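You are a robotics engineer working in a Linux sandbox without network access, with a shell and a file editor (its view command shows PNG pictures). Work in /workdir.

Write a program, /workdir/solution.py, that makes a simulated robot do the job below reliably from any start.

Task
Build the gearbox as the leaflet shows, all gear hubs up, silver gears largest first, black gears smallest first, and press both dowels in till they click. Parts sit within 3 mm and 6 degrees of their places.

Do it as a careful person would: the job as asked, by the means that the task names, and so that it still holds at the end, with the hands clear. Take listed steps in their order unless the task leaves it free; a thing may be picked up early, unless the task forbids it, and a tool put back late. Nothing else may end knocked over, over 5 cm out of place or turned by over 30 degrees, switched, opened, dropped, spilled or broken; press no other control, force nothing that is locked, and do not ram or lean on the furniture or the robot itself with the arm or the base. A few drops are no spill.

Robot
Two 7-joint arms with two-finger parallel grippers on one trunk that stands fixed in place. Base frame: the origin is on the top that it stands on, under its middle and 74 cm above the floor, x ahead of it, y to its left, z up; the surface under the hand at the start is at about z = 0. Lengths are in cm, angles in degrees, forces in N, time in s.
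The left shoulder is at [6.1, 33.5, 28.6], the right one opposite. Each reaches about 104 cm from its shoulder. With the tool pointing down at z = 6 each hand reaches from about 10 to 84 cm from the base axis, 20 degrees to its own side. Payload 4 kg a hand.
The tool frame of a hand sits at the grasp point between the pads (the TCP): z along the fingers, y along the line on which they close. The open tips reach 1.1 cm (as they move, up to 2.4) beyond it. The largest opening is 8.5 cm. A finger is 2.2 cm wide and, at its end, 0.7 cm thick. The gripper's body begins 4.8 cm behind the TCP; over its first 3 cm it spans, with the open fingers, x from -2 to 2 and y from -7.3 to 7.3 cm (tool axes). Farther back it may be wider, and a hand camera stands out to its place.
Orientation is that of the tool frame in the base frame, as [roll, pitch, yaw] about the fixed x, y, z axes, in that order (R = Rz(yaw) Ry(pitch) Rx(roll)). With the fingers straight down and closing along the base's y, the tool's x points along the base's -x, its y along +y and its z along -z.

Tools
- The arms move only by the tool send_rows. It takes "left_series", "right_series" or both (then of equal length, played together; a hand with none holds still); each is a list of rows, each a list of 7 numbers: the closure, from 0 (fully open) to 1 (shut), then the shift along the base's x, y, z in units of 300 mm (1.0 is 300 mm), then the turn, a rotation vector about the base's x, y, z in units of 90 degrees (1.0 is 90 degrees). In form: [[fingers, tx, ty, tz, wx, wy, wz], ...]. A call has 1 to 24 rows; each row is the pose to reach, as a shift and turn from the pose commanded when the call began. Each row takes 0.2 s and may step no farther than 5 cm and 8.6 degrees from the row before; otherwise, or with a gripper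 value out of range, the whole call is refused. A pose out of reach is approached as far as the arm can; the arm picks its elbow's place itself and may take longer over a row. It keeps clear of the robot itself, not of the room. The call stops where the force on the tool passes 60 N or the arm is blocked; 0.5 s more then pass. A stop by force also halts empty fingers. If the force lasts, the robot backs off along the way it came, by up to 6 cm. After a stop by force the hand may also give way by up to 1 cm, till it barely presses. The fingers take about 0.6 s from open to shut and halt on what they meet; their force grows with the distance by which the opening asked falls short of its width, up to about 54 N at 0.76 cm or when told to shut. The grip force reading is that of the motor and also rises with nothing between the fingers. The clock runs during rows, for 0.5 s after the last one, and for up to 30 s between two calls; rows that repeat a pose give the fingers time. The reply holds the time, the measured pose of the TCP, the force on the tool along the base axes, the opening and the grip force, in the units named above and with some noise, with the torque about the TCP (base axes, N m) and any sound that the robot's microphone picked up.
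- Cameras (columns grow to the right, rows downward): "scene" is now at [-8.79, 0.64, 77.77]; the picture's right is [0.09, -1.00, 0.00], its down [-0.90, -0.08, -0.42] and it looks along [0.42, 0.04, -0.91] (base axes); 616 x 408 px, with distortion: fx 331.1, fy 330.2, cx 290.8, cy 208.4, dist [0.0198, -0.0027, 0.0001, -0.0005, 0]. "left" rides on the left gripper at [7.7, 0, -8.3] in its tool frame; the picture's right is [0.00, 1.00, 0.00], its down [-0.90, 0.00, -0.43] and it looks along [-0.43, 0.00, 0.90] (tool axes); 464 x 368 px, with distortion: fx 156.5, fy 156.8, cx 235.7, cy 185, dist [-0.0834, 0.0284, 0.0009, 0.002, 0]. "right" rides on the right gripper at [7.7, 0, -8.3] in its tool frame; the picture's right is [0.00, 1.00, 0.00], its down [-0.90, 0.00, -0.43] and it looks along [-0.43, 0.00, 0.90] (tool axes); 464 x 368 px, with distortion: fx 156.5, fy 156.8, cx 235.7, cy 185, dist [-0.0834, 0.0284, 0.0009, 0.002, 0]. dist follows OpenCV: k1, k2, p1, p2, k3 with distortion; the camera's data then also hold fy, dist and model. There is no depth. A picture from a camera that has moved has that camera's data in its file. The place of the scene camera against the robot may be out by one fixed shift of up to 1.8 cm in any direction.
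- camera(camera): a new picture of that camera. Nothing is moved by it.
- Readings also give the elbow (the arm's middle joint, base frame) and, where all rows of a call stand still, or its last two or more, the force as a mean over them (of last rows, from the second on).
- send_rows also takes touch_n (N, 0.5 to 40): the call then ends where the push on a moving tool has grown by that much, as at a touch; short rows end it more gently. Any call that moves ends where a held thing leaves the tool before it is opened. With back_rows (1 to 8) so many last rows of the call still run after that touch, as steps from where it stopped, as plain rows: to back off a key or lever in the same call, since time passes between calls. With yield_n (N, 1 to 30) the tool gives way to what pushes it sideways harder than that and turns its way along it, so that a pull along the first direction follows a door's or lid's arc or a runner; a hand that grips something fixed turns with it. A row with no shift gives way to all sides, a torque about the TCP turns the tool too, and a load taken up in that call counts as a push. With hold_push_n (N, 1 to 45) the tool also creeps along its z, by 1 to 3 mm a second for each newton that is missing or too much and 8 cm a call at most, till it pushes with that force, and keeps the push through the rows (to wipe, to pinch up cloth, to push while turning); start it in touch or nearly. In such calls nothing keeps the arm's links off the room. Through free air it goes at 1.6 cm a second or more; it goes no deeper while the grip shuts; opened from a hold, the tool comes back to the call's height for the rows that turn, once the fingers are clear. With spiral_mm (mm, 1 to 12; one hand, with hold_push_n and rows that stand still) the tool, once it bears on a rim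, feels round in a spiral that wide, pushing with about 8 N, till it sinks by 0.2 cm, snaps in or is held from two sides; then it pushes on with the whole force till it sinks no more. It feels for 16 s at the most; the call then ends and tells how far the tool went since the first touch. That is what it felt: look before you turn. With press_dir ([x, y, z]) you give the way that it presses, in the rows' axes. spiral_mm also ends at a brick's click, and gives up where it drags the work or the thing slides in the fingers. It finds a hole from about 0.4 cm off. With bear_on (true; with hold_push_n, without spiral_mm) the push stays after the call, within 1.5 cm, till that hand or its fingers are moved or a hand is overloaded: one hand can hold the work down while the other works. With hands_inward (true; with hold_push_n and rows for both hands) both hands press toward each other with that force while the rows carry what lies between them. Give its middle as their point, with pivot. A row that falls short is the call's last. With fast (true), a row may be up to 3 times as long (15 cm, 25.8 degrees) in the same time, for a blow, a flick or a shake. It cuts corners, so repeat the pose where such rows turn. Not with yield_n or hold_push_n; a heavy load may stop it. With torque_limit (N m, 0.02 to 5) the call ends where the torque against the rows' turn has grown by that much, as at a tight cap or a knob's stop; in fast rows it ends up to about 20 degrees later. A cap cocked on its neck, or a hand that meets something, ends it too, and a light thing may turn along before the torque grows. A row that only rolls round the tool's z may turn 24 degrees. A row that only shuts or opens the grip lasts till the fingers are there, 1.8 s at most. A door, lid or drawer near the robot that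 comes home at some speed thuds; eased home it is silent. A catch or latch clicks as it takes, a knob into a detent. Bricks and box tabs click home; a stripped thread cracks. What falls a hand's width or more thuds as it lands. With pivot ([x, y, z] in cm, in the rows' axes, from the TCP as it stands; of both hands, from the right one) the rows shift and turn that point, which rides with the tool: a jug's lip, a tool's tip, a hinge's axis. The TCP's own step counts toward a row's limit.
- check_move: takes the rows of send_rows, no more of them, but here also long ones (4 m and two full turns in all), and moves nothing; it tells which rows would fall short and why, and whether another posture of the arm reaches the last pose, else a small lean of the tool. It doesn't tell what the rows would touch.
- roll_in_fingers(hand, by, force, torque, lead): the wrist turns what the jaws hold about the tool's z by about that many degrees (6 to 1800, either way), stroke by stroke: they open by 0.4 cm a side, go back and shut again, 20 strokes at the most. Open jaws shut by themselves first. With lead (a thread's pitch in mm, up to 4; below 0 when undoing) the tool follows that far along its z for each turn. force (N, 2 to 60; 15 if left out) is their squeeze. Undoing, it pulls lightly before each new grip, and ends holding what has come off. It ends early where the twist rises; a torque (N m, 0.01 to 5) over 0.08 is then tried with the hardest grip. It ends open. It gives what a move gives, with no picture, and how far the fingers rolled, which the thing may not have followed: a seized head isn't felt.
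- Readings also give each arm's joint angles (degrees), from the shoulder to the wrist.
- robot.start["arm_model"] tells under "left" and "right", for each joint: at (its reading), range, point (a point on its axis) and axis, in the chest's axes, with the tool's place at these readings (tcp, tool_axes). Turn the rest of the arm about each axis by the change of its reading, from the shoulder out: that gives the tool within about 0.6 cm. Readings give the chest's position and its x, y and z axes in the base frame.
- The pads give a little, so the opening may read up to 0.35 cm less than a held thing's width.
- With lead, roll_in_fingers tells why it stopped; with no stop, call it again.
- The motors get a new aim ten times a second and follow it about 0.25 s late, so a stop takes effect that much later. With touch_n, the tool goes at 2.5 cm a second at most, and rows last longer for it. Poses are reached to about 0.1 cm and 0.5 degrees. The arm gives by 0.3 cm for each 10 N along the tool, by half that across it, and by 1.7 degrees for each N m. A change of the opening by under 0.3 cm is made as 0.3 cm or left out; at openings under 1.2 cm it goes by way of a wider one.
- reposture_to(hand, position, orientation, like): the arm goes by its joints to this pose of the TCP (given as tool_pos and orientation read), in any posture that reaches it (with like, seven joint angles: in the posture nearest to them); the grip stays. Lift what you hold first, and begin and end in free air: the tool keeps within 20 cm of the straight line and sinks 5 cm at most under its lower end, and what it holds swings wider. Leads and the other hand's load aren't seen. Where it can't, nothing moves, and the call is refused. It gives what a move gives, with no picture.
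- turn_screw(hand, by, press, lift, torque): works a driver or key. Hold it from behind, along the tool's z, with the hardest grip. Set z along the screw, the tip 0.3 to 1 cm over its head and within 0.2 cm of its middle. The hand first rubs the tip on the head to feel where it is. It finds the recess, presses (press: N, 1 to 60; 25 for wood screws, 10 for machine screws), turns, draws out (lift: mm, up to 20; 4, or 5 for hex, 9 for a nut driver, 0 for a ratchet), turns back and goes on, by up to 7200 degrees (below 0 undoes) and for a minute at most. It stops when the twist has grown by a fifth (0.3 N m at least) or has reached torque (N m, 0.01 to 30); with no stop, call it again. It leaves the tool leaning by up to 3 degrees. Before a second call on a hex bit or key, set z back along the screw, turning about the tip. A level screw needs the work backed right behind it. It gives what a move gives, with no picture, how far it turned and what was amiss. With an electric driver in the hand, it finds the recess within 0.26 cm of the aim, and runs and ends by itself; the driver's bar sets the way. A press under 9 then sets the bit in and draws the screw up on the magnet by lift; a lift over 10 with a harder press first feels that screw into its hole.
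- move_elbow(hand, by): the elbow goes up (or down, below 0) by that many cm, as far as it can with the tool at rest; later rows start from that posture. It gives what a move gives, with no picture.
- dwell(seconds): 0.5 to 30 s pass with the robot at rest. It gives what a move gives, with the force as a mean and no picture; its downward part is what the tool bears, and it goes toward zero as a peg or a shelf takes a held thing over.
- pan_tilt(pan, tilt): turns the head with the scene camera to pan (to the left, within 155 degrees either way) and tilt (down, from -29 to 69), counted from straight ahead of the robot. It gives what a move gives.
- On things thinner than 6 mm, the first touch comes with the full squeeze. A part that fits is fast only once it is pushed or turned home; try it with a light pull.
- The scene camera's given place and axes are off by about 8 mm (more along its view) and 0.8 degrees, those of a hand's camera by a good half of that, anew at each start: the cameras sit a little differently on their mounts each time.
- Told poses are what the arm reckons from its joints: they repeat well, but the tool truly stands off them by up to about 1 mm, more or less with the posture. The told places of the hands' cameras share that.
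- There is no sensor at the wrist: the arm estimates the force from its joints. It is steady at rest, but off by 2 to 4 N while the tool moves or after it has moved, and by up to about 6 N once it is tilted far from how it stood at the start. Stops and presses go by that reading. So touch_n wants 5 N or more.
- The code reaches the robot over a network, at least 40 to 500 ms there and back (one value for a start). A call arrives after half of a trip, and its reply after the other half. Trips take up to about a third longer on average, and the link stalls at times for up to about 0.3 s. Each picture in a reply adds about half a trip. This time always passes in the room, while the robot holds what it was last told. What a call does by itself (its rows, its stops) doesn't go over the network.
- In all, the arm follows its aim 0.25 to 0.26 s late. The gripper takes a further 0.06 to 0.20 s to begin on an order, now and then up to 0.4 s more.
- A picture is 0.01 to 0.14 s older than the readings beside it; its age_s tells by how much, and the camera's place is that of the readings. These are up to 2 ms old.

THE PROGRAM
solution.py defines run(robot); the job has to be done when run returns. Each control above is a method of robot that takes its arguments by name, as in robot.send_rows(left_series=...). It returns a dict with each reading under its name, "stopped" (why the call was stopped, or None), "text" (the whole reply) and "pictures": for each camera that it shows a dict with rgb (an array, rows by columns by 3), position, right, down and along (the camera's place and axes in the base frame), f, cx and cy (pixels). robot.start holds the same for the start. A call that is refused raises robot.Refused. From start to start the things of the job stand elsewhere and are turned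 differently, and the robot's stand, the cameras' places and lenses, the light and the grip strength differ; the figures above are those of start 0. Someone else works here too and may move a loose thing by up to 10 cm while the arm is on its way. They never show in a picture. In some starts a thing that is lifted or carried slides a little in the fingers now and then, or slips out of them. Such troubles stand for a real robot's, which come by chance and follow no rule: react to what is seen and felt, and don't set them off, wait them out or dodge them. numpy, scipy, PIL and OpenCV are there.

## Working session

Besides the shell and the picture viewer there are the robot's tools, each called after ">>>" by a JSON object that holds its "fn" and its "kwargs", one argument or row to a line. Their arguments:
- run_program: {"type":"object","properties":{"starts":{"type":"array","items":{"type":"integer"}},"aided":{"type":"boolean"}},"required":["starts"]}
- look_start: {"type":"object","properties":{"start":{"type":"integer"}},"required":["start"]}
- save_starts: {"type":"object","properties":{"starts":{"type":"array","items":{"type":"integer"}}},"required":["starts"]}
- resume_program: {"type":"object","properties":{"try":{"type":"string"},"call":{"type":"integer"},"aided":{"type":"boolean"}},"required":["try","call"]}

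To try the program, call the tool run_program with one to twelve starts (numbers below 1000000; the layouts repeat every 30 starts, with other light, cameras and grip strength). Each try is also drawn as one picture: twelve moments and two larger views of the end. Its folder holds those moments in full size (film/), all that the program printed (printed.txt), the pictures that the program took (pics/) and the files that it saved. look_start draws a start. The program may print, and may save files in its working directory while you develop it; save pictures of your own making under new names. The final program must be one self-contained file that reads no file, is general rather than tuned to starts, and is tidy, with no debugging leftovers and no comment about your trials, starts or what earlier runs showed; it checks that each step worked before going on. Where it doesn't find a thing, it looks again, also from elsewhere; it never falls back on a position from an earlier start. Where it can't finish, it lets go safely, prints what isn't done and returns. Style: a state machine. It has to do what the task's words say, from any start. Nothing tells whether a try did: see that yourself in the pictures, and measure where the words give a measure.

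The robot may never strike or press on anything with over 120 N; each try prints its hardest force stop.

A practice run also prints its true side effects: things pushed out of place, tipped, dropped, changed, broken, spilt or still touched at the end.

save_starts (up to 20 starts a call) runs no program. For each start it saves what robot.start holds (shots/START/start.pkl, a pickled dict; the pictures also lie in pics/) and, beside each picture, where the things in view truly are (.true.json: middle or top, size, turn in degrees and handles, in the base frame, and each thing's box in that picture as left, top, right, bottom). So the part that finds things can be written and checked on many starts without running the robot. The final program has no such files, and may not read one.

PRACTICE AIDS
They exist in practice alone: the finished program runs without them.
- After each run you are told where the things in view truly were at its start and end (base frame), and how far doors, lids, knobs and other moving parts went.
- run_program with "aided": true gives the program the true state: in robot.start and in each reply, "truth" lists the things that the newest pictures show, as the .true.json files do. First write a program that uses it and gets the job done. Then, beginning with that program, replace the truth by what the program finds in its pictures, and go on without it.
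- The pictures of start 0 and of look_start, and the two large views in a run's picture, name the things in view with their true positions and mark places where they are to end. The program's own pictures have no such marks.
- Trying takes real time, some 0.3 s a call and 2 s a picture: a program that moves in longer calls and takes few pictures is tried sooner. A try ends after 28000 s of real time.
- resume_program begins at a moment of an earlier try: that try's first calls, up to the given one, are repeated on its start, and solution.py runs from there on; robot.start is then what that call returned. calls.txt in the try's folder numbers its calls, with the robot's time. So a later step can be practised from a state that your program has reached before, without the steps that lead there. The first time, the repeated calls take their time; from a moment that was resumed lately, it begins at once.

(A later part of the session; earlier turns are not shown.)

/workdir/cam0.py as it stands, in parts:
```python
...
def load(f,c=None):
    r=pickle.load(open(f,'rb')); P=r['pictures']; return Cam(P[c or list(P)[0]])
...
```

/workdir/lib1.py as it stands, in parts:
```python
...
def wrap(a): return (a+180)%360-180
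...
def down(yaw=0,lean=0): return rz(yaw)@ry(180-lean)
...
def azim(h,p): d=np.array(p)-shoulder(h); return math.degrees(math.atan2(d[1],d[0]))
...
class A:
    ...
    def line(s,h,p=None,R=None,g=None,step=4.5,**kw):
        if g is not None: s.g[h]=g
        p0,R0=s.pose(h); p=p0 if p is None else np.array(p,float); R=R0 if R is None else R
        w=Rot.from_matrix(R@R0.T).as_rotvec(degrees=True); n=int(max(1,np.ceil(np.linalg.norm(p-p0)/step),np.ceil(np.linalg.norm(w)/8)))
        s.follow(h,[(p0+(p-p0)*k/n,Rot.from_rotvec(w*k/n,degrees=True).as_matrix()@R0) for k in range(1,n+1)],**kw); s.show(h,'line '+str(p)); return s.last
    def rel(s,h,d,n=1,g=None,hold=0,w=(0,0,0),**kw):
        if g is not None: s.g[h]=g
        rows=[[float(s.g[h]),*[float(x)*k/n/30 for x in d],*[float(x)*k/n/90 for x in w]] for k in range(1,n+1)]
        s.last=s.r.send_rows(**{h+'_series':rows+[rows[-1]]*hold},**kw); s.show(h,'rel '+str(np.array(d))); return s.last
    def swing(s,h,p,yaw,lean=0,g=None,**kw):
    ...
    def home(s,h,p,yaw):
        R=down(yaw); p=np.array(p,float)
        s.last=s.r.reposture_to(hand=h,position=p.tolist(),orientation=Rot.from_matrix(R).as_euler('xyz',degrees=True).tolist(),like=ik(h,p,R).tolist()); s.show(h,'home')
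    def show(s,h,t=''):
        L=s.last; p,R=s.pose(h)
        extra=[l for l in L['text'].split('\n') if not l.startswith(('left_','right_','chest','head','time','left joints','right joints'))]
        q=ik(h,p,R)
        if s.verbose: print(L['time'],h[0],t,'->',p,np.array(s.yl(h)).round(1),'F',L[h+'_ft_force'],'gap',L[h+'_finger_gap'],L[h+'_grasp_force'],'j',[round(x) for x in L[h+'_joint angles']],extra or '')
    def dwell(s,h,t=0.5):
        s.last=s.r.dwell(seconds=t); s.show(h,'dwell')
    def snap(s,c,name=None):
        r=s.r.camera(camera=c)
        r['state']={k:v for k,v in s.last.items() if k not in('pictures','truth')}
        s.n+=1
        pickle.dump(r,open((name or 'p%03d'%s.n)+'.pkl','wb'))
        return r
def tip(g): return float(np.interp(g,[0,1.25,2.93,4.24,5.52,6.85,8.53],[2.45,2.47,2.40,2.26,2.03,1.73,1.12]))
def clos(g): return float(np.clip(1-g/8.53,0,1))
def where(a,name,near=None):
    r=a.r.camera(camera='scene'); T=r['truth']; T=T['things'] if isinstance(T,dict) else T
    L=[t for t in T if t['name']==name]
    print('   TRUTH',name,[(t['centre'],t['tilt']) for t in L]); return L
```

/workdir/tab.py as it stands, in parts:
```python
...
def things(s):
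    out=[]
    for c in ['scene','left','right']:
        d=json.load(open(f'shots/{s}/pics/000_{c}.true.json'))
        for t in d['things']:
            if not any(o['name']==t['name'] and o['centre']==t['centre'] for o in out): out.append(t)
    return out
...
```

```bash
cd /workdir; ls; cat lib1.py; cat cam0.py; cat tab.py; cat log.sh
```

```text
cam0.py
lib0.py
lib1.py
log.sh
pics
runs
shots
solution.py
start0
t1.py
t2.py
t3.py
tab.py
v
import numpy as np, pickle, cv2, math
from scipy.spatial.transform import Rotation as Rot
np.set_printoptions(precision=2,suppress=True,linewidth=200)
SIDE={'left':1,'right':-1}
def rz(a): c,s=math.cos(math.radians(a)),math.sin(math.radians(a)); return np.array([[c,-s,0],[s,c,0],[0,0,1.]])
def ry(a): c,s=math.cos(math.radians(a)),math.sin(math.radians(a)); return np.array([[c,0,s],[0,1.,0],[-s,0,c]])
def wrap(a): return (a+180)%360-180
def rpy(o): return Rot.from_euler('xyz',o,degrees=True).as_matrix()
def down(yaw=0,lean=0): return rz(yaw)@ry(180-lean)
def shoulder(h): return np.array([6.1,33.4*SIDE[h],28.6])
def azim(h,p): d=np.array(p)-shoulder(h); return math.degrees(math.atan2(d[1],d[0]))
def ik(h,p,R):
    d=p-30.95*R[:,2]-shoulder(h); a,b=42.1,31.4
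    c=(d@d-a*a-b*b)/(2*a*b)
    if abs(c)>1: return None
    j4=math.acos(c); j2=math.atan2(math.hypot(d[0],d[1]),d[2])-math.atan2(b*math.sin(j4),a+b*c)
    az=math.degrees(math.atan2(d[1],d[0])); j2,j4=math.degrees(j2),math.degrees(j4)
    M=(rz(az)@ry(j2+j4)).T@R@rz(180)
    be=math.degrees(math.acos(np.clip(M[2,2],-1,1))); al=math.degrees(math.atan2(M[1,2],M[0,2])); ga=math.degrees(math.atan2(M[2,1],-M[2,0]))
    s=SIDE[h]
    return np.array([-s*az,j2,0,j4,s*al,be,s*ga])
class A:
    def __init__(s,robot):
        s.r=robot; s.last=robot.start; s.g={h:float(np.clip(1-s.last[h+'_finger_gap']/8.53,0,1)) for h in SIDE}; s.n=0; s.verbose=True
        for h in SIDE:
            if s.last[h+'_grasp_force']>10: s.g[h]=1.
    def pose(s,h): return np.array(s.last[h+'_tool_pos']),rpy(s.last[h+'_orientation'])
    def yl(s,h):
        R=s.pose(h)[1]; yaw=math.degrees(math.atan2(-R[0,1],R[1,1])); z=rz(-yaw)@R[:,2]
        return yaw,math.degrees(math.atan2(z[0],-z[2]))
    def follow(s,h,path,hold=1,**kw):
        path=list(path)+[path[-1]]*hold
        while path:
            p0,R0=s.pose(h); rows=[]; prev=np.zeros(6)
            while path and len(rows)<24:
                p,R=path[0]; v=np.r_[p-p0,Rot.from_matrix(R@R0.T).as_rotvec(degrees=True)]
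                if np.linalg.norm(v[3:])>150 and rows: break
                k=max(np.linalg.norm(v[:3]-prev[:3])/4.9,np.linalg.norm(v[3:]-prev[3:])/8.4)
                if k>1: v=prev+(v-prev)/math.ceil(k)
                else: path.pop(0)
                rows.append([float(s.g[h]),*map(float,v[:3]/30),*map(float,v[3:]/90)]); prev=v
            s.last=s.r.send_rows(**{h+'_series':rows},**kw)
            if s.last['stopped'] or 'out of reach' in s.last['text']: break
        return s.last
    def line(s,h,p=None,R=None,g=None,step=4.5,**kw):
        if g is not None: s.g[h]=g
        p0,R0=s.pose(h); p=p0 if p is None else np.array(p,float); R=R0 if R is None else R
        w=Rot.from_matrix(R@R0.T).as_rotvec(degrees=True); n=int(max(1,np.ceil(np.linalg.norm(p-p0)/step),np.ceil(np.linalg.norm(w)/8)))
        s.follow(h,[(p0+(p-p0)*k/n,Rot.from_rotvec(w*k/n,degrees=True).as_matrix()@R0) for k in range(1,n+1)],**kw); s.show(h,'line '+str(p)); return s.last
    def rel(s,h,d,n=1,g=None,hold=0,w=(0,0,0),**kw):
        if g is not None: s.g[h]=g
        rows=[[float(s.g[h]),*[float(x)*k/n/30 for x in d],*[float(x)*k/n/90 for x in w]] for k in range(1,n+1)]
        s.last=s.r.send_rows(**{h+'_series':rows+[rows[-1]]*hold},**kw); s.show(h,'rel '+str(np.array(d))); return s.last
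    def swing(s,h,p,yaw,lean=0,g=None,**kw):
        if g is not None: s.g[h]=g
        def cyl(p,yaw,lean):
            d=p-shoulder(h); az=azim(h,p); return np.array([az,math.hypot(d[0],d[1]),p[2],wrap(yaw-az+180),lean])
        a=cyl(s.pose(h)[0],*s.yl(h)); b=cyl(np.array(p,float),yaw,lean); d=b-a
        n=int(max(1,np.ceil(np.linalg.norm([math.radians(d[0])*max(a[1],b[1]),d[1],d[2]])/4),np.ceil(math.hypot(d[0]+d[3],d[4])/7.5)))
        path=[]
        for k in range(1,n+1):
            c=a+d*k/n; q=shoulder(h)+rz(c[0])[:,0]*c[1]; q[2]=c[2]; path.append((q,down(c[3]+c[0]-180,c[4])))
        s.follow(h,path,**kw); s.show(h,f'swing {np.array(p)} {yaw:.0f} {lean}'); return s.last
    def home(s,h,p,yaw):
        R=down(yaw); p=np.array(p,float)
        s.last=s.r.reposture_to(hand=h,position=p.tolist(),orientation=Rot.from_matrix(R).as_euler('xyz',degrees=True).tolist(),like=ik(h,p,R).tolist()); s.show(h,'home')
    def show(s,h,t=''):
        L=s.last; p,R=s.pose(h)
        extra=[l for l in L['text'].split('\n') if not l.startswith(('left_','right_','chest','head','time','left joints','right joints'))]
        q=ik(h,p,R)
        if s.verbose: print(L['time'],h[0],t,'->',p,np.array(s.yl(h)).round(1),'F',L[h+'_ft_force'],'gap',L[h+'_finger_gap'],L[h+'_grasp_force'],'j',[round(x) for x in L[h+'_joint angles']],extra or '')
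    def dwell(s,h,t=0.5):
        s.last=s.r.dwell(seconds=t); s.show(h,'dwell')
    def snap(s,c,name=None):
        r=s.r.camera(camera=c)
        r['state']={k:v for k,v in s.last.items() if k not in('pictures','truth')}
        s.n+=1
        pickle.dump(r,open((name or 'p%03d'%s.n)+'.pkl','wb'))
        return r
def tip(g): return float(np.interp(g,[0,1.25,2.93,4.24,5.52,6.85,8.53],[2.45,2.47,2.40,2.26,2.03,1.73,1.12]))
def clos(g): return float(np.clip(1-g/8.53,0,1))
def where(a,name,near=None):
    r=a.r.camera(camera='scene'); T=r['truth']; T=T['things'] if isinstance(T,dict) else T
    L=[t for t in T if t['name']==name]
    print('   TRUTH',name,[(t['centre'],t['tilt']) for t in L]); return L
import numpy as np, cv2, pickle
class Cam:
    def __init__(s,p):
        s.rgb=p.get('rgb'); s.p=np.array(p['position'],float)
        M=np.array([p['right'],p['down'],p['along']],float).T
        u,_,vt=np.linalg.svd(M); s.R=u@vt
        s.K=np.array([[p['f'],0,p['cx']],[0,p['fy'],p['cy']],[0,0,1.]]); s.d=np.array(p['dist'],float)
    def proj(s,X):
        X=np.asarray(X,float); c=(X-s.p)@s.R
        x=c[...,0]/c[...,2]; y=c[...,1]/c[...,2]; r2=x*x+y*y
        k1,k2,p1,p2,k3=s.d; f=1+k1*r2+k2*r2*r2+k3*r2**3
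        xd=x*f+2*p1*x*y+p2*(r2+2*x*x); yd=y*f+p1*(r2+2*y*y)+2*p2*x*y
        return np.stack([s.K[0,0]*xd+s.K[0,2],s.K[1,1]*yd+s.K[1,2]],-1)
    def ray(s,uv):
        uv=np.asarray(uv,float).reshape(-1,1,2)
        n=cv2.undistortPointsIter(uv,s.K,s.d,None,None,(cv2.TERM_CRITERIA_COUNT,40,0)).reshape(-1,2)
        v=np.c_[n,np.ones(len(n))]@s.R.T
        return v/np.linalg.norm(v,axis=1,keepdims=True)
    def onz(s,uv,z):
        v=s.ray(uv); return s.p+v*((z-s.p[2])/v[:,2])[:,None]
def tri(cs,uvs):
    A=np.zeros((3,3));b=np.zeros(3)
    for c,uv in zip(cs,uvs):
        v=c.ray(uv)[0]; M=np.eye(3)-np.outer(v,v); A+=M; b+=M@c.p
    return np.linalg.solve(A,b)
def load(f,c=None):
    r=pickle.load(open(f,'rb')); P=r['pictures']; return Cam(P[c or list(P)[0]])
import copy
from scipy.spatial.transform import Rotation as Rot
D0={'left':np.array([0.099,-0.058,0.175,-0.009,0.128,0.579]),'right':np.array([-0.166,-0.069,-0.219,-0.237,-0.299,0.324])}
def corr(c,d):
    k=copy.copy(c); k.p=c.p+c.R@d[:3]; k.R=c.R@Rot.from_rotvec(d[3:],degrees=True).as_matrix(); return k
def load0(f):
    r=pickle.load(open(f,'rb')); h=list(r['pictures'])[0]; return corr(Cam(r['pictures'][h]),D0[h])
def rect(k,O,ex,ey,xr,yr,s=60,grid=True):
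    X,Y=np.meshgrid(np.arange(xr[0],xr[1],1/s),np.arange(yr[1],yr[0],-1/s))
    m=k.proj(np.array(O)+X[...,None]*ex+Y[...,None]*ey).astype(np.float32)
    im=cv2.remap(k.rgb[...,::-1],m[...,0],m[...,1],cv2.INTER_CUBIC); im=np.ascontiguousarray((255*(im/255)**.7).astype(np.uint8))
    if grid:
        for y in np.arange(np.ceil(yr[0]),yr[1],.5):
            r=int(round((yr[1]-y)*s)); cv2.line(im,(0,r),(14 if y%1==0 else 7,r),(0,255,255),1)
            if y%1==0: cv2.putText(im,'%d'%y,(15,r+4),0,.35,(0,255,255))
        for x in np.arange(np.ceil(xr[0]),xr[1],.5):
            r=int(round((x-xr[0])*s)); cv2.line(im,(r,0),(r,14 if x%1==0 else 7),(0,255,255),1)
    return im
def side(k,P,xr,yr,s=60):
    d=np.r_[P[0]-k.p[0],P[1]-k.p[1],0]; d/=np.linalg.norm(d)
    return rect(k,[P[0],P[1],0],np.array([d[1],-d[0],0]),np.array([0,0,1.]),xr,yr,s)
def top(k,P,z,w,s=60): return rect(k,[P[0],P[1],z],np.array([1.,0,0]),np.array([0,1.,0]),(-w,w),(-w,w),s)
import json,pickle,collections
def things(s):
    out=[]
    for c in ['scene','left','right']:
        d=json.load(open(f'shots/{s}/pics/000_{c}.true.json'))
        for t in d['things']:
            if not any(o['name']==t['name'] and o['centre']==t['centre'] for o in out): out.append(t)
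    return out
if __name__=='__main__':
    by=collections.defaultdict(list)
    for s in range(30):
        T=things(s)
        print(s,len(T),end=' | ')
        for t in T: by[t['name']].append((s,t))
    print()
    for n,l in by.items():
        print(n, set(tuple(t['size']) for s,t in l), set(k for s,t in l for k in t))
        print('   ',' '.join(f"{s}:({t['centre'][0]:.0f},{t['centre'][1]:.0f}{'' if t['tilt']==0 else ',T%d'%t['tilt']})" for s,t in l))
sed 's/\["stopped in row \([0-9]*\)[^:]*: the force on the tool changed.*/TOUCH \1/' $1/printed.txt | cut -c1-${2:-200}
```

View /workdir/start0/pics/000_scene.png

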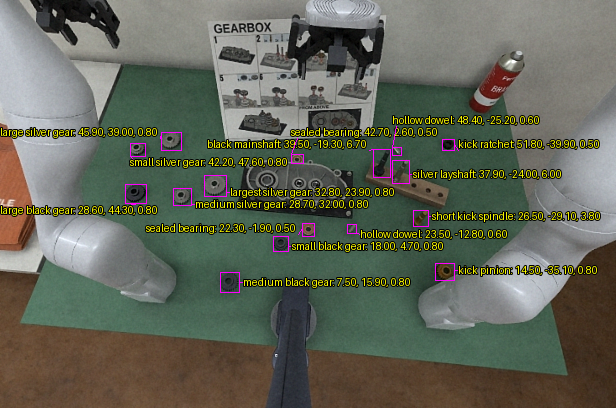

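```bash
cd /workdir; ls runs; ls runs/007*/ | tr '\n' ' '; cat solution.py | head -80; ls v | tr '\n' ' '
```

```text
002_start1
004_start0
005_start0
006_start0
007_start0
008_start0
009_start0
010_start0
011_start1
011_start11
011_start12
011_start16
011_start17
011_start18
011_start2
011_start3
011_start5
011_start6
011_start7
011_start9
bL0.pkl bL1.pkl bL2.pkl bL3.pkl bS0.pkl bS1.pkl bS2.pkl be0.pkl be1.pkl be2.pkl calls.txt do0.pkl do1.pkl do2.pkl film film.png g0.pkl g100.pkl g20.pkl g35.pkl g50.pkl g65.pkl g85.pkl gL0.pkl gL1.pkl gL2.pkl gL3.pkl gS0.pkl gS1.pkl gS2.pkl gS3.pkl m0.pkl m1.pkl pi0.pkl pics printed.txt ra0.pkl ra1.pkl ra2.pkl s0.pkl sh0.pkl sh1.pkl sh2.pkl sh3.pkl sh4.pkl solution.py import numpy as np, pickle, cv2, math
from scipy.spatial.transform import Rotation as Rot
np.set_printoptions(precision=2,suppress=True,linewidth=200)
SIDE={'left':1,'right':-1}
def rz(a): c,s=math.cos(math.radians(a)),math.sin(math.radians(a)); return np.array([[c,-s,0],[s,c,0],[0,0,1.]])
def ry(a): c,s=math.cos(math.radians(a)),math.sin(math.radians(a)); return np.array([[c,0,s],[0,1.,0],[-s,0,c]])
def wrap(a): return (a+180)%360-180
def rpy(o): return Rot.from_euler('xyz',o,degrees=True).as_matrix()
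def down(yaw=0,lean=0): return rz(yaw)@ry(180-lean)
def shoulder(h): return np.array([6.1,33.4*SIDE[h],28.6])
def azim(h,p): d=np.array(p)-shoulder(h); return math.degrees(math.atan2(d[1],d[0]))
def ik(h,p,R):
    d=p-30.95*R[:,2]-shoulder(h); a,b=42.1,31.4
    c=(d@d-a*a-b*b)/(2*a*b)
    if abs(c)>1: return None
    j4=math.acos(c); j2=math.atan2(math.hypot(d[0],d[1]),d[2])-math.atan2(b*math.sin(j4),a+b*c)
    az=math.degrees(math.atan2(d[1],d[0])); j2,j4=math.degrees(j2),math.degrees(j4)
    M=(rz(az)@ry(j2+j4)).T@R@rz(180)
    be=math.degrees(math.acos(np.clip(M[2,2],-1,1))); al=math.degrees(math.atan2(M[1,2],M[0,2])); ga=math.degrees(math.atan2(M[2,1],-M[2,0]))
    s=SIDE[h]
    return np.array([-s*az,j2,0,j4,s*al,be,s*ga])
class A:
    def __init__(s,robot):
        s.r=robot; s.last=robot.start; s.g={h:float(np.clip(1-s.last[h+'_finger_gap']/8.53,0,1)) for h in SIDE}; s.n=0; s.verbose=True
        for h in SIDE:
            if s.last[h+'_grasp_force']>10: s.g[h]=1.
    def pose(s,h): return np.array(s.last[h+'_tool_pos']),rpy(s.last[h+'_orientation'])
    def yl(s,h):
        R=s.pose(h)[1]; yaw=math.degrees(math.atan2(-R[0,1],R[1,1])); z=rz(-yaw)@R[:,2]
        return yaw,math.degrees(math.atan2(z[0],-z[2]))
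    def follow(s,h,path,hold=1,**kw):
        path=list(path)+[path[-1]]*hold
        while path:
            p0,R0=s.pose(h); rows=[]; prev=np.zeros(6)
            while path and len(rows)<24:
                p,R=path[0]; v=np.r_[p-p0,Rot.from_matrix(R@R0.T).as_rotvec(degrees=True)]
                if np.linalg.norm(v[3:])>150 and rows: break
                k=max(np.linalg.norm(v[:3]-prev[:3])/4.9,np.linalg.norm(v[3:]-prev[3:])/8.4)
                if k>1: v=prev+(v-prev)/math.ceil(k)
                else: path.pop(0)
                rows.append([float(s.g[h]),*map(float,v[:3]/30),*map(float,v[3:]/90)]); prev=v
            s.last=s.r.send_rows(**{h+'_series':rows},**kw)
            if s.last['stopped'] or 'out of reach' in s.last['text']: break
        return s.last
    def line(s,h,p=None,R=None,g=None,step=4.5,**kw):
        if g is not None: s.g[h]=g
        p0,R0=s.pose(h); p=p0 if p is None else np.array(p,float); R=R0 if R is None else R
        w=Rot.from_matrix(R@R0.T).as_rotvec(degrees=True); n=int(max(1,np.ceil(np.linalg.norm(p-p0)/step),np.ceil(np.linalg.norm(w)/8)))
        s.follow(h,[(p0+(p-p0)*k/n,Rot.from_rotvec(w*k/n,degrees=True).as_matrix()@R0) for k in range(1,n+1)],**kw); s.show(h,'line '+str(p)); return s.last
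    def rel(s,h,d,n=1,g=None,hold=0,w=(0,0,0),**kw):
        if g is not None: s.g[h]=g
        rows=[[float(s.g[h]),*[float(x)*k/n/30 for x in d],*[float(x)*k/n/90 for x in w]] for k in range(1,n+1)]
        s.last=s.r.send_rows(**{h+'_series':rows+[rows[-1]]*hold},**kw); s.show(h,'rel '+str(np.array(d))); return s.last
    def swing(s,h,p,yaw,lean=0,g=None,**kw):
        if g is not None: s.g[h]=g
        def cyl(p,yaw,lean):
            d=p-shoulder(h); az=azim(h,p); return np.array([az,math.hypot(d[0],d[1]),p[2],wrap(yaw-az+180),lean])
        a=cyl(s.pose(h)[0],*s.yl(h)); b=cyl(np.array(p,float),yaw,lean); d=b-a
        n=int(max(1,np.ceil(np.linalg.norm([math.radians(d[0])*max(a[1],b[1]),d[1],d[2]])/4),np.ceil(math.hypot(d[0]+d[3],d[4])/7.5)))
        path=[]
        for k in range(1,n+1):
            c=a+d*k/n; q=shoulder(h)+rz(c[0])[:,0]*c[1]; q[2]=c[2]; path.append((q,down(c[3]+c[0]-180,c[4])))
        s.follow(h,path,**kw); s.show(h,f'swing {np.array(p)} {yaw:.0f} {lean}'); return s.last
    def home(s,h,p,yaw):
        R=down(yaw); p=np.array(p,float)
        s.last=s.r.reposture_to(hand=h,position=p.tolist(),orientation=Rot.from_matrix(R).as_euler('xyz',degrees=True).tolist(),like=ik(h,p,R).tolist()); s.show(h,'home')
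    def show(s,h,t=''):
        L=s.last; p,R=s.pose(h)
        extra=[l for l in L['text'].split('\n') if not l.startswith(('left_','right_','chest','head','time','left joints','right joints'))]
        q=ik(h,p,R)
        if s.verbose: print(L['time'],h[0],t,'->',p,np.array(s.yl(h)).round(1),'F',L[h+'_ft_force'],'gap',L[h+'_finger_gap'],L[h+'_grasp_force'],'j',[round(x) for x in L[h+'_joint angles']],extra or '')
    def dwell(s,h,t=0.5):
        s.last=s.r.dwell(seconds=t); s.show(h,'dwell')
    def snap(s,c,name=None):
        r=s.r.camera(camera=c)
        r['state']={k:v for k,v in s.last.items() if k not in('pictures','truth')}
        s.n+=1
        pickle.dump(r,open((name or 'p%03d'%s.n)+'.pkl','wb'))
        return r
def tip(g): return float(np.interp(g,[0,1.25,2.93,4.24,5.52,6.85,8.53],[2.45,2.47,2.40,2.26,2.03,1.73,1.12]))
a.png b.png c.png 
```

```bash
cd /workdir; cat > s1.py <<'E'
import cv2,numpy as np
ims=[cv2.imread(f'shots/{s}/pics/000_scene.png') for s in (1,4,7,8,13,22)]
cv2.imwrite('v/a.png',np.vstack([np.hstack(ims[i:i+2]) for i in (0,2,4)]))
E
python3 s1.py
```

```text
(no output)
```

View /workdir/v/a.png

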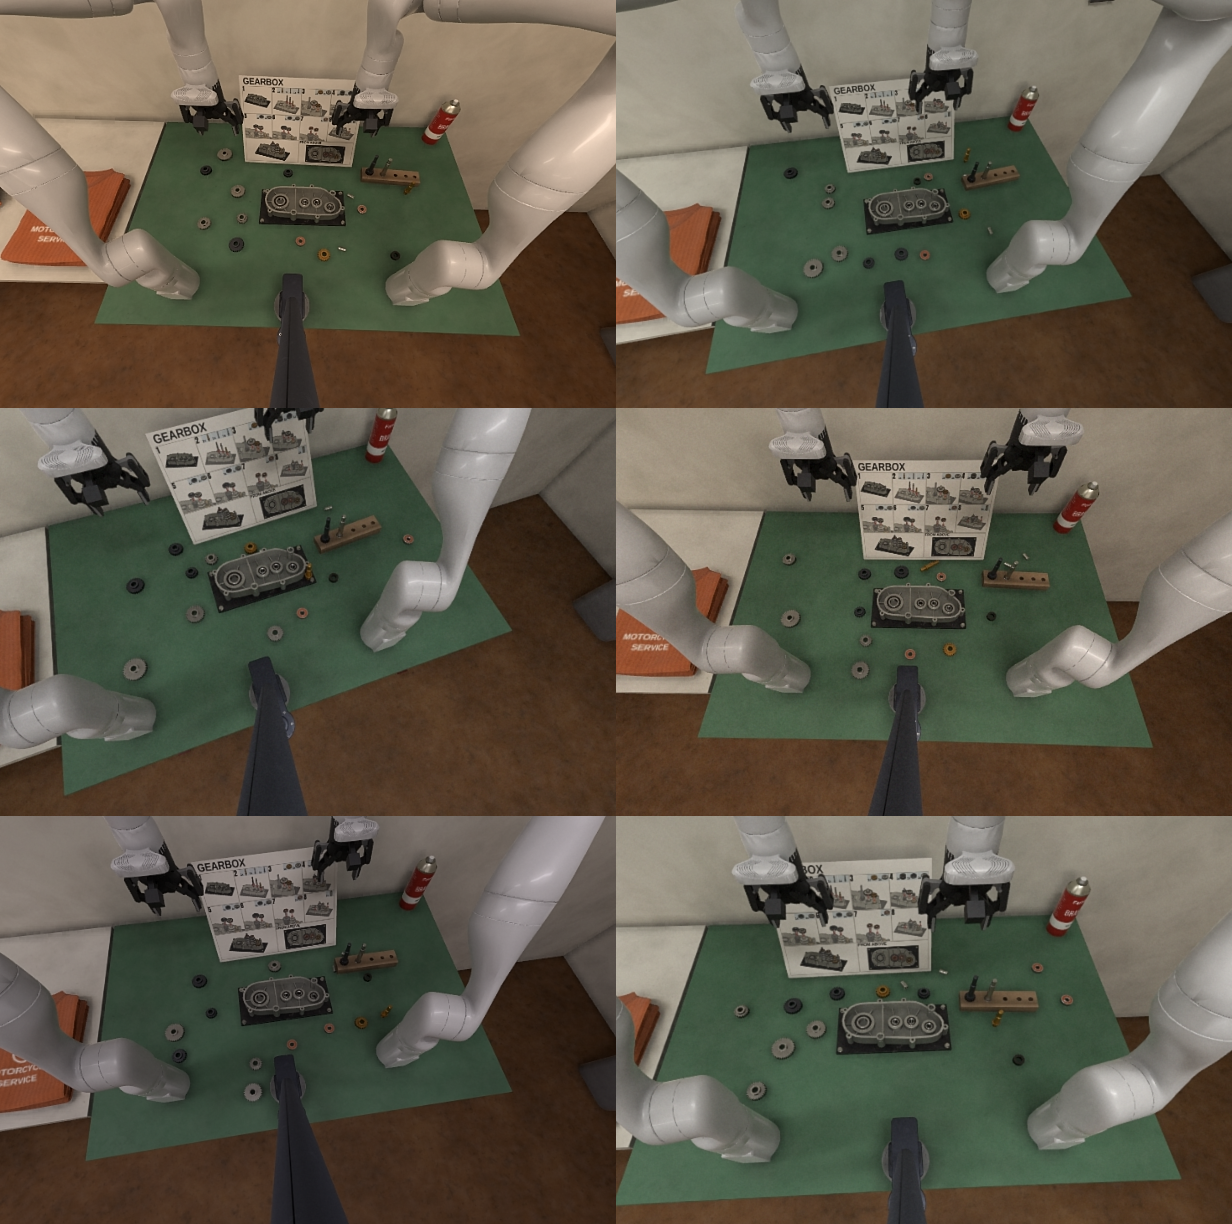

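```bash
cd /workdir; python3 - <<'E'
from tab import things
for t in things(0): print(t['name'],t['centre'],t['yaw'],t['tilt'])
E
cp lib1.py solution.py; cat >> solution.py <<'E'
def run(robot):
    a=A(robot)
    a.home('left',(30,60,32),-150); a.home('right',(30,-60,32),150)
    T=where(a,'hollow dowel'); t=min(T,key=lambda t:t['centre'][0]); c=np.array(t['centre']); ax=t['yaw']-90
    h='right'; nat=azim(h,c)+180
    yaw=min([ax,ax+180],key=lambda y:abs(wrap(y-nat)))
    R=down(yaw); p=c-R[:,0]*1.15; p[2]=0.12+tip(1.2)
    a.swing(h,p+[0,0,20],yaw,g=clos(2.8)); a.line(h,p+[0,0,3]); a.snap(h); a.line(h,p,hold=2); a.snap(h); a.rel(h,(0,0,0),g=1,hold=3); a.snap(h)
    a.line(h,p+[0,0,8]); a.snap(h); a.line(h,p+[0,0,20])
    H=np.array([32,24,20.]); az=azim(h,H); RA=down(az+180,-90)
    pa=H-RA[:,2]*(tip(1.2)+0.12-0.6)
    a.swing(h,pa+[0,0,4],az+180,-90); a.line(h,pa,RA,hold=3); a.snap(h); where(a,'hollow dowel')
    b='left'; yb=wrap(az+180); top=H[2]+1.15+1.2
    pb=np.array([H[0],H[1],top-0.9+tip(1.2)])
    a.swing(b,pb+[0,0,10],yb,g=clos(2.6)); a.snap(b); a.line(b,pb+[0,0,3],down(yb),hold=2); a.snap(b); a.line(b,pb,down(yb),hold=3,touch_n=8); a.snap(b); a.snap(h); a.snap('scene')
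    a.rel(b,(0,0,0),g=1,hold=3); a.show(h); a.rel(h,(0,0,0),g=clos(2.6),hold=3); a.snap(b)
    a.line(h,pa-RA[:,2]*8); a.snap(b); where(a,'hollow dowel')
    a.swing(h,(30,-60,32),150)
    a.snap(b)
E
```

```text
black mainshaft [39.5, -19.3, 6.7] -108.0 0
silver layshaft [37.9, -24.0, 6.0] -108.0 0
short kick spindle [26.5, -29.1, 3.8] 76.0 0
largest silver gear [32.8, 23.9, 0.8] 77.0 0
large silver gear [45.9, 39.0, 0.8] 89.0 0
medium silver gear [28.7, 32.0, 0.8] 136.0 0
small silver gear [42.2, 47.6, 0.8] 39.0 0
small black gear [18.0, 4.7, 0.8] -166.0 0
medium black gear [7.5, 15.9, 0.8] 87.0 0
large black gear [28.6, 44.3, 0.8] 79.0 0
kick pinion [14.5, -35.1, 0.8] -96.0 0
kick ratchet [51.8, -39.9, 0.5] -113.0 0
sealed bearing [22.3, -1.9, 0.5] -7.0 0
sealed bearing [42.7, 2.6, 0.5] -165.0 0
hollow dowel [23.5, -12.8, 0.6] 56.0 90
hollow dowel [48.4, -25.2, 0.6] 124.0 90
```

>>> {"fn": "run_program", "kwargs": {
  "starts": [0],
  "aided": true
}}

```text
start 0: the program ran to its end; ended at 45 s after 33 calls; force stops 0; side effects: gb dowel1 is still touched; picture: runs/012_start0/film.png
truly, at the start (base frame, cm): black mainshaft middle [39.5, -19.3, 6.7], turned -108.0 degrees; silver layshaft middle [37.9, -24.0, 6.0], turned -108.0 degrees; short kick spindle middle [26.5, -29.1, 3.8], turned 76.0 degrees; largest silver gear middle [32.8, 23.9, 0.8], turned 77.0 degrees; large silver gear middle [45.9, 39.0, 0.8], turned 89.0 degrees; medium silver gear middle [28.7, 32.0, 0.8], turned 136.0 degrees; small silver gear middle [42.2, 47.6, 0.8], turned 39.0 degrees; small black gear middle [18.0, 4.7, 0.8], turned -166.0 degrees; medium black gear middle [7.5, 15.9, 0.8], turned 87.0 degrees; large black gear middle [28.6, 44.3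, 0.8], turned 79.0 degrees; kick pinion middle [14.5, -35.1, 0.8], turned -96.0 degrees; kick ratchet middle [51.8, -39.9, 0.5], turned -113.0 degrees; sealed bearing middle [22.3, -1.9, 0.5], turned -7.0 degrees; sealed bearing middle [42.7, 2.6, 0.5], turned -165.0 degrees; hollow dowel middle [23.5, -12.8, 0.6], turned 56.0 degrees; hollow dowel middle [48.4, -25.2, 0.6], turned 124.0 degrees
truly, at the end (base frame, cm): black mainshaft middle [39.5, -19.3, 6.7], turned -108.0 degrees; short kick spindle middle [26.5, -29.1, 3.8], turned 76.0 degrees; largest silver gear middle [32.8, 23.9, 0.8], turned 77.0 degrees; large silver gear middle [45.9, 39.0, 0.8], turned 89.0 degrees; medium silver gear middle [28.7, 32.0, 0.8], turned 136.0 degrees; small silver gear middle [42.2, 47.6, 0.8], turned 39.0 degrees; small black gear middle [18.0, 4.7, 0.8], turned -166.0 degrees; medium black gear middle [7.5, 15.9, 0.8], turned 87.0 degrees; large black gear middle [28.6, 44.3, 0.8], turned 79.0 degrees; kick pinion middle [14.5, -35.1, 0.8], turned -96.0 degrees; kick ratchet middle [51.8, -39.9, 0.5], turned -113.0 degrees; sealed bearing middle [22.3, -1.9, 0.5], turned -7.0 degrees; sealed bearing middle [42.7, 2.6, 0.5], turned -165.0 degrees; hollow dowel middle [31.7, 23.3, 23.5], turned -118.0 degrees; hollow dowel middle [48.4, -25.2, 0.6], turned 124.0 degrees; leaflet middle [59.7, 4.1, 13.3], turned -82.0 degrees
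.2 53.5 j [24, 20, -34, 134, 21, 31, -108] 
27.0 r line [ 22.55 -12.16  22.59] -> [ 22.56 -12.14  22.69] [146.2   0.2] F [1.7, -1.2, 0.3] gap 1.2 54.1 j [8, 2, -44, 121, 2, 57, -86] 
31.8 r swing [31.18 22.19 24.  ] 246 -90 -> [31.09 21.22 23.94] [-117.6  -87.5] F [3.8, -4.6, -0.3] gap 1.2 53.4 j [62, 49, -7, 136, 175, 92, -175] ['right hand out of reach, approached as far as the arm can: row 18 (row 18: joint 5, 7 at its end (1 is at the shoulder); short by 1.0 cm and 4.0 degrees)']
32.6 r line [31.18 22.19 20.  ] -> [30.98 21.51 23.  ] [-117.2  -88.2] F [4.2, -3.2, 2.7] gap 1.2 53.6 j [62, 51, -7, 135, 176, 95, -175] ['right hand out of reach, approached as far as the arm can: row 1 (row 1: joint 5, 7 at its end (1 is at the shoulder); short by 3.1 cm and 4.0 degrees)']
   TRUTH hollow dowel [([31.9, 23.3, 24.1], 178), ([48.4, -25.2, 0.6], 90)]
35.8 l swing [32.   24.   33.92] -114 0 -> [31.92 23.94 33.96] [-114.7   -0.2] F [0.5, 2.5, 0.3] gap 2.6 0.0 j [-8, -5, -25, 104, -2, 80, -81] 
37.3 l line [32.   24.   26.92] -> [32.05 24.08 26.94] [-114.2    0.1] F [0.5, 1.8, 1.3] gap 2.6 0.1 j [-7, -1, -25, 115, 0, 66, -84] 
39.0 l line [32.   24.   23.92] -> [32.13 23.95 26.  ] [-114.2    0.1] F [-1.2, 1.8, 2.6] gap 2.6 0.0 j [-7, 0, -26, 116, 0, 64, -84] ["stopped in row 1 (left hand): the force on the tool changed by as much as was asked (hand on the other arm); the commanded pose now lies on the row's line, as far along as the tool got"]
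41.1 l rel [0 0 0] -> [32.13 24.   26.01] [-114.2    0.1] F [1.2, -1.1, 2.2] gap 1.2 54.1 j [-7, 0, -25, 116, 0, 64, -84] 
41.1 r  -> [30.87 21.44 22.55] [-117.   -87.5] F [-0.4, -3.2, -1.7] gap 1.2 54.0 j [62, 51, -7, 136, 176, 95, -175] 
42.9 r rel [0 0 0] -> [31.02 21.35 22.56] [-117.1  -87.4] F [4.9, -4.8, -1.1] gap 2.6 0.0 j [62, 51, -7, 136, 176, 94, -175] 
44.0 r line [27.89 14.89 20.  ] -> [28.43 16.25 20.55] [-116.9  -87.5] F [3.7, -3.3, 1.7] gap 2.65 0.1 j [62, 59, -8, 145, 176, 111, -175] ['right hand out of reach, approached as far as the arm can: row 2 (row 2: joint 4, 5, 7 at its end (1 is at the shoulder); short by 1.5 cm and 0.0 degrees)']
   TRUTH hollow dowel [([31.7, 23.3, 23.5], 177), ([48.4, -25.2, 0.6], 90)]
45.1 r swing [ 30 -60  32] 150 0 -> [28.79 16.08 20.49] [-117.5  -87.5] F [2.2, -2.9, 1.3] gap 2.65 0.3 j [62, 59, -8, 145, 176, 112, -175] ['right hand out of reach, approached as far as the arm can: row 1 (row 1: joint 4, 5, 7 at its end (1 is at the shoulder); short by 3.6 cm and 4.0 degrees)']
```

```bash
cd /workdir; python3 - <<'E'
import pickle
s=pickle.load(open('shots/0/start.pkl','rb'))
for j in s['arm_model']['right']['joints'] if 'joints' in s['arm_model']['right'] else s['arm_model']['right']: print(j)
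E
cp lib1.py solution.py; cat >> solution.py <<'E'
def run(robot):
    a=A(robot); a.verbose=False
    a.home('left',(30,60,32),-150); a.home('right',(30,-60,32),150)
    T=where(a,'hollow dowel'); t=min(T,key=lambda t:t['centre'][0]); c=np.array(t['centre']); ax=t['yaw']-90
    h='right'; nat=azim(h,c)+180
    yaw=min([ax,ax+180],key=lambda y:abs(wrap(y-nat)))
    R=down(yaw); p=c-R[:,0]*1.15; p[2]=0.12+tip(1.2)
    a.swing(h,p+[0,0,20],yaw,g=clos(2.8)); a.line(h,p+[0,0,3]); a.snap(h); a.line(h,p,hold=2); a.snap(h); a.rel(h,(0,0,0),g=1,hold=3); a.snap(h)
    a.line(h,p+[0,0,8]); a.snap(h); a.line(h,p+[0,0,20]); a.verbose=True
    H=np.array([30,-22,20.]); RA=down(-90,-90)
    pa=H-RA[:,2]*(tip(1.2)+0.12-0.6)
    a.swing(h,pa+[0,0,2],-90,0); a.line(h,pa,RA,hold=3); a.snap(h); where(a,'hollow dowel')
    b='left'; yb=180; top=H[2]+1.15+1.2
    pb=np.array([H[0],H[1],top-0.9+tip(1.2)])
    a.swing(b,pb+[0,0,10],yb,g=clos(2.6)); a.snap(b); a.line(b,pb+[0,0,3],down(yb),hold=2); a.snap(b); a.line(b,pb,down(yb),hold=3,touch_n=8); a.snap(b); a.snap(h); a.snap('scene')
    a.rel(b,(0,0,0),g=1,hold=3); a.show(h); a.rel(h,(0,0,0),g=clos(2.6),hold=3); a.snap(b)
    a.line(h,pa-RA[:,2]*7); a.snap(b); where(a,'hollow dowel')
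    a.line(h,pa-RA[:,2]*15+[0,0,5],down(-90,-45));  a.swing(h,(30,-60,32),150)
    a.snap(b)
    P=np.array([28.16,5.05,6.2])
    q=P+[0,0,1.5+tip(1.2)]
    a.swing(b,q+[0,0,8],90); a.snap(b); a.line(b,q+[0,0,.5],down(90),hold=4); a.snap(b); where(a,'hollow dowel')
    a.rel(b,(0,0,-1.8),n=12,touch_n=8); a.dwell(b); a.snap(b); where(a,'hollow dowel')
E
```

```text
at
range
point
axis
slides
tcp
tool_axes
```

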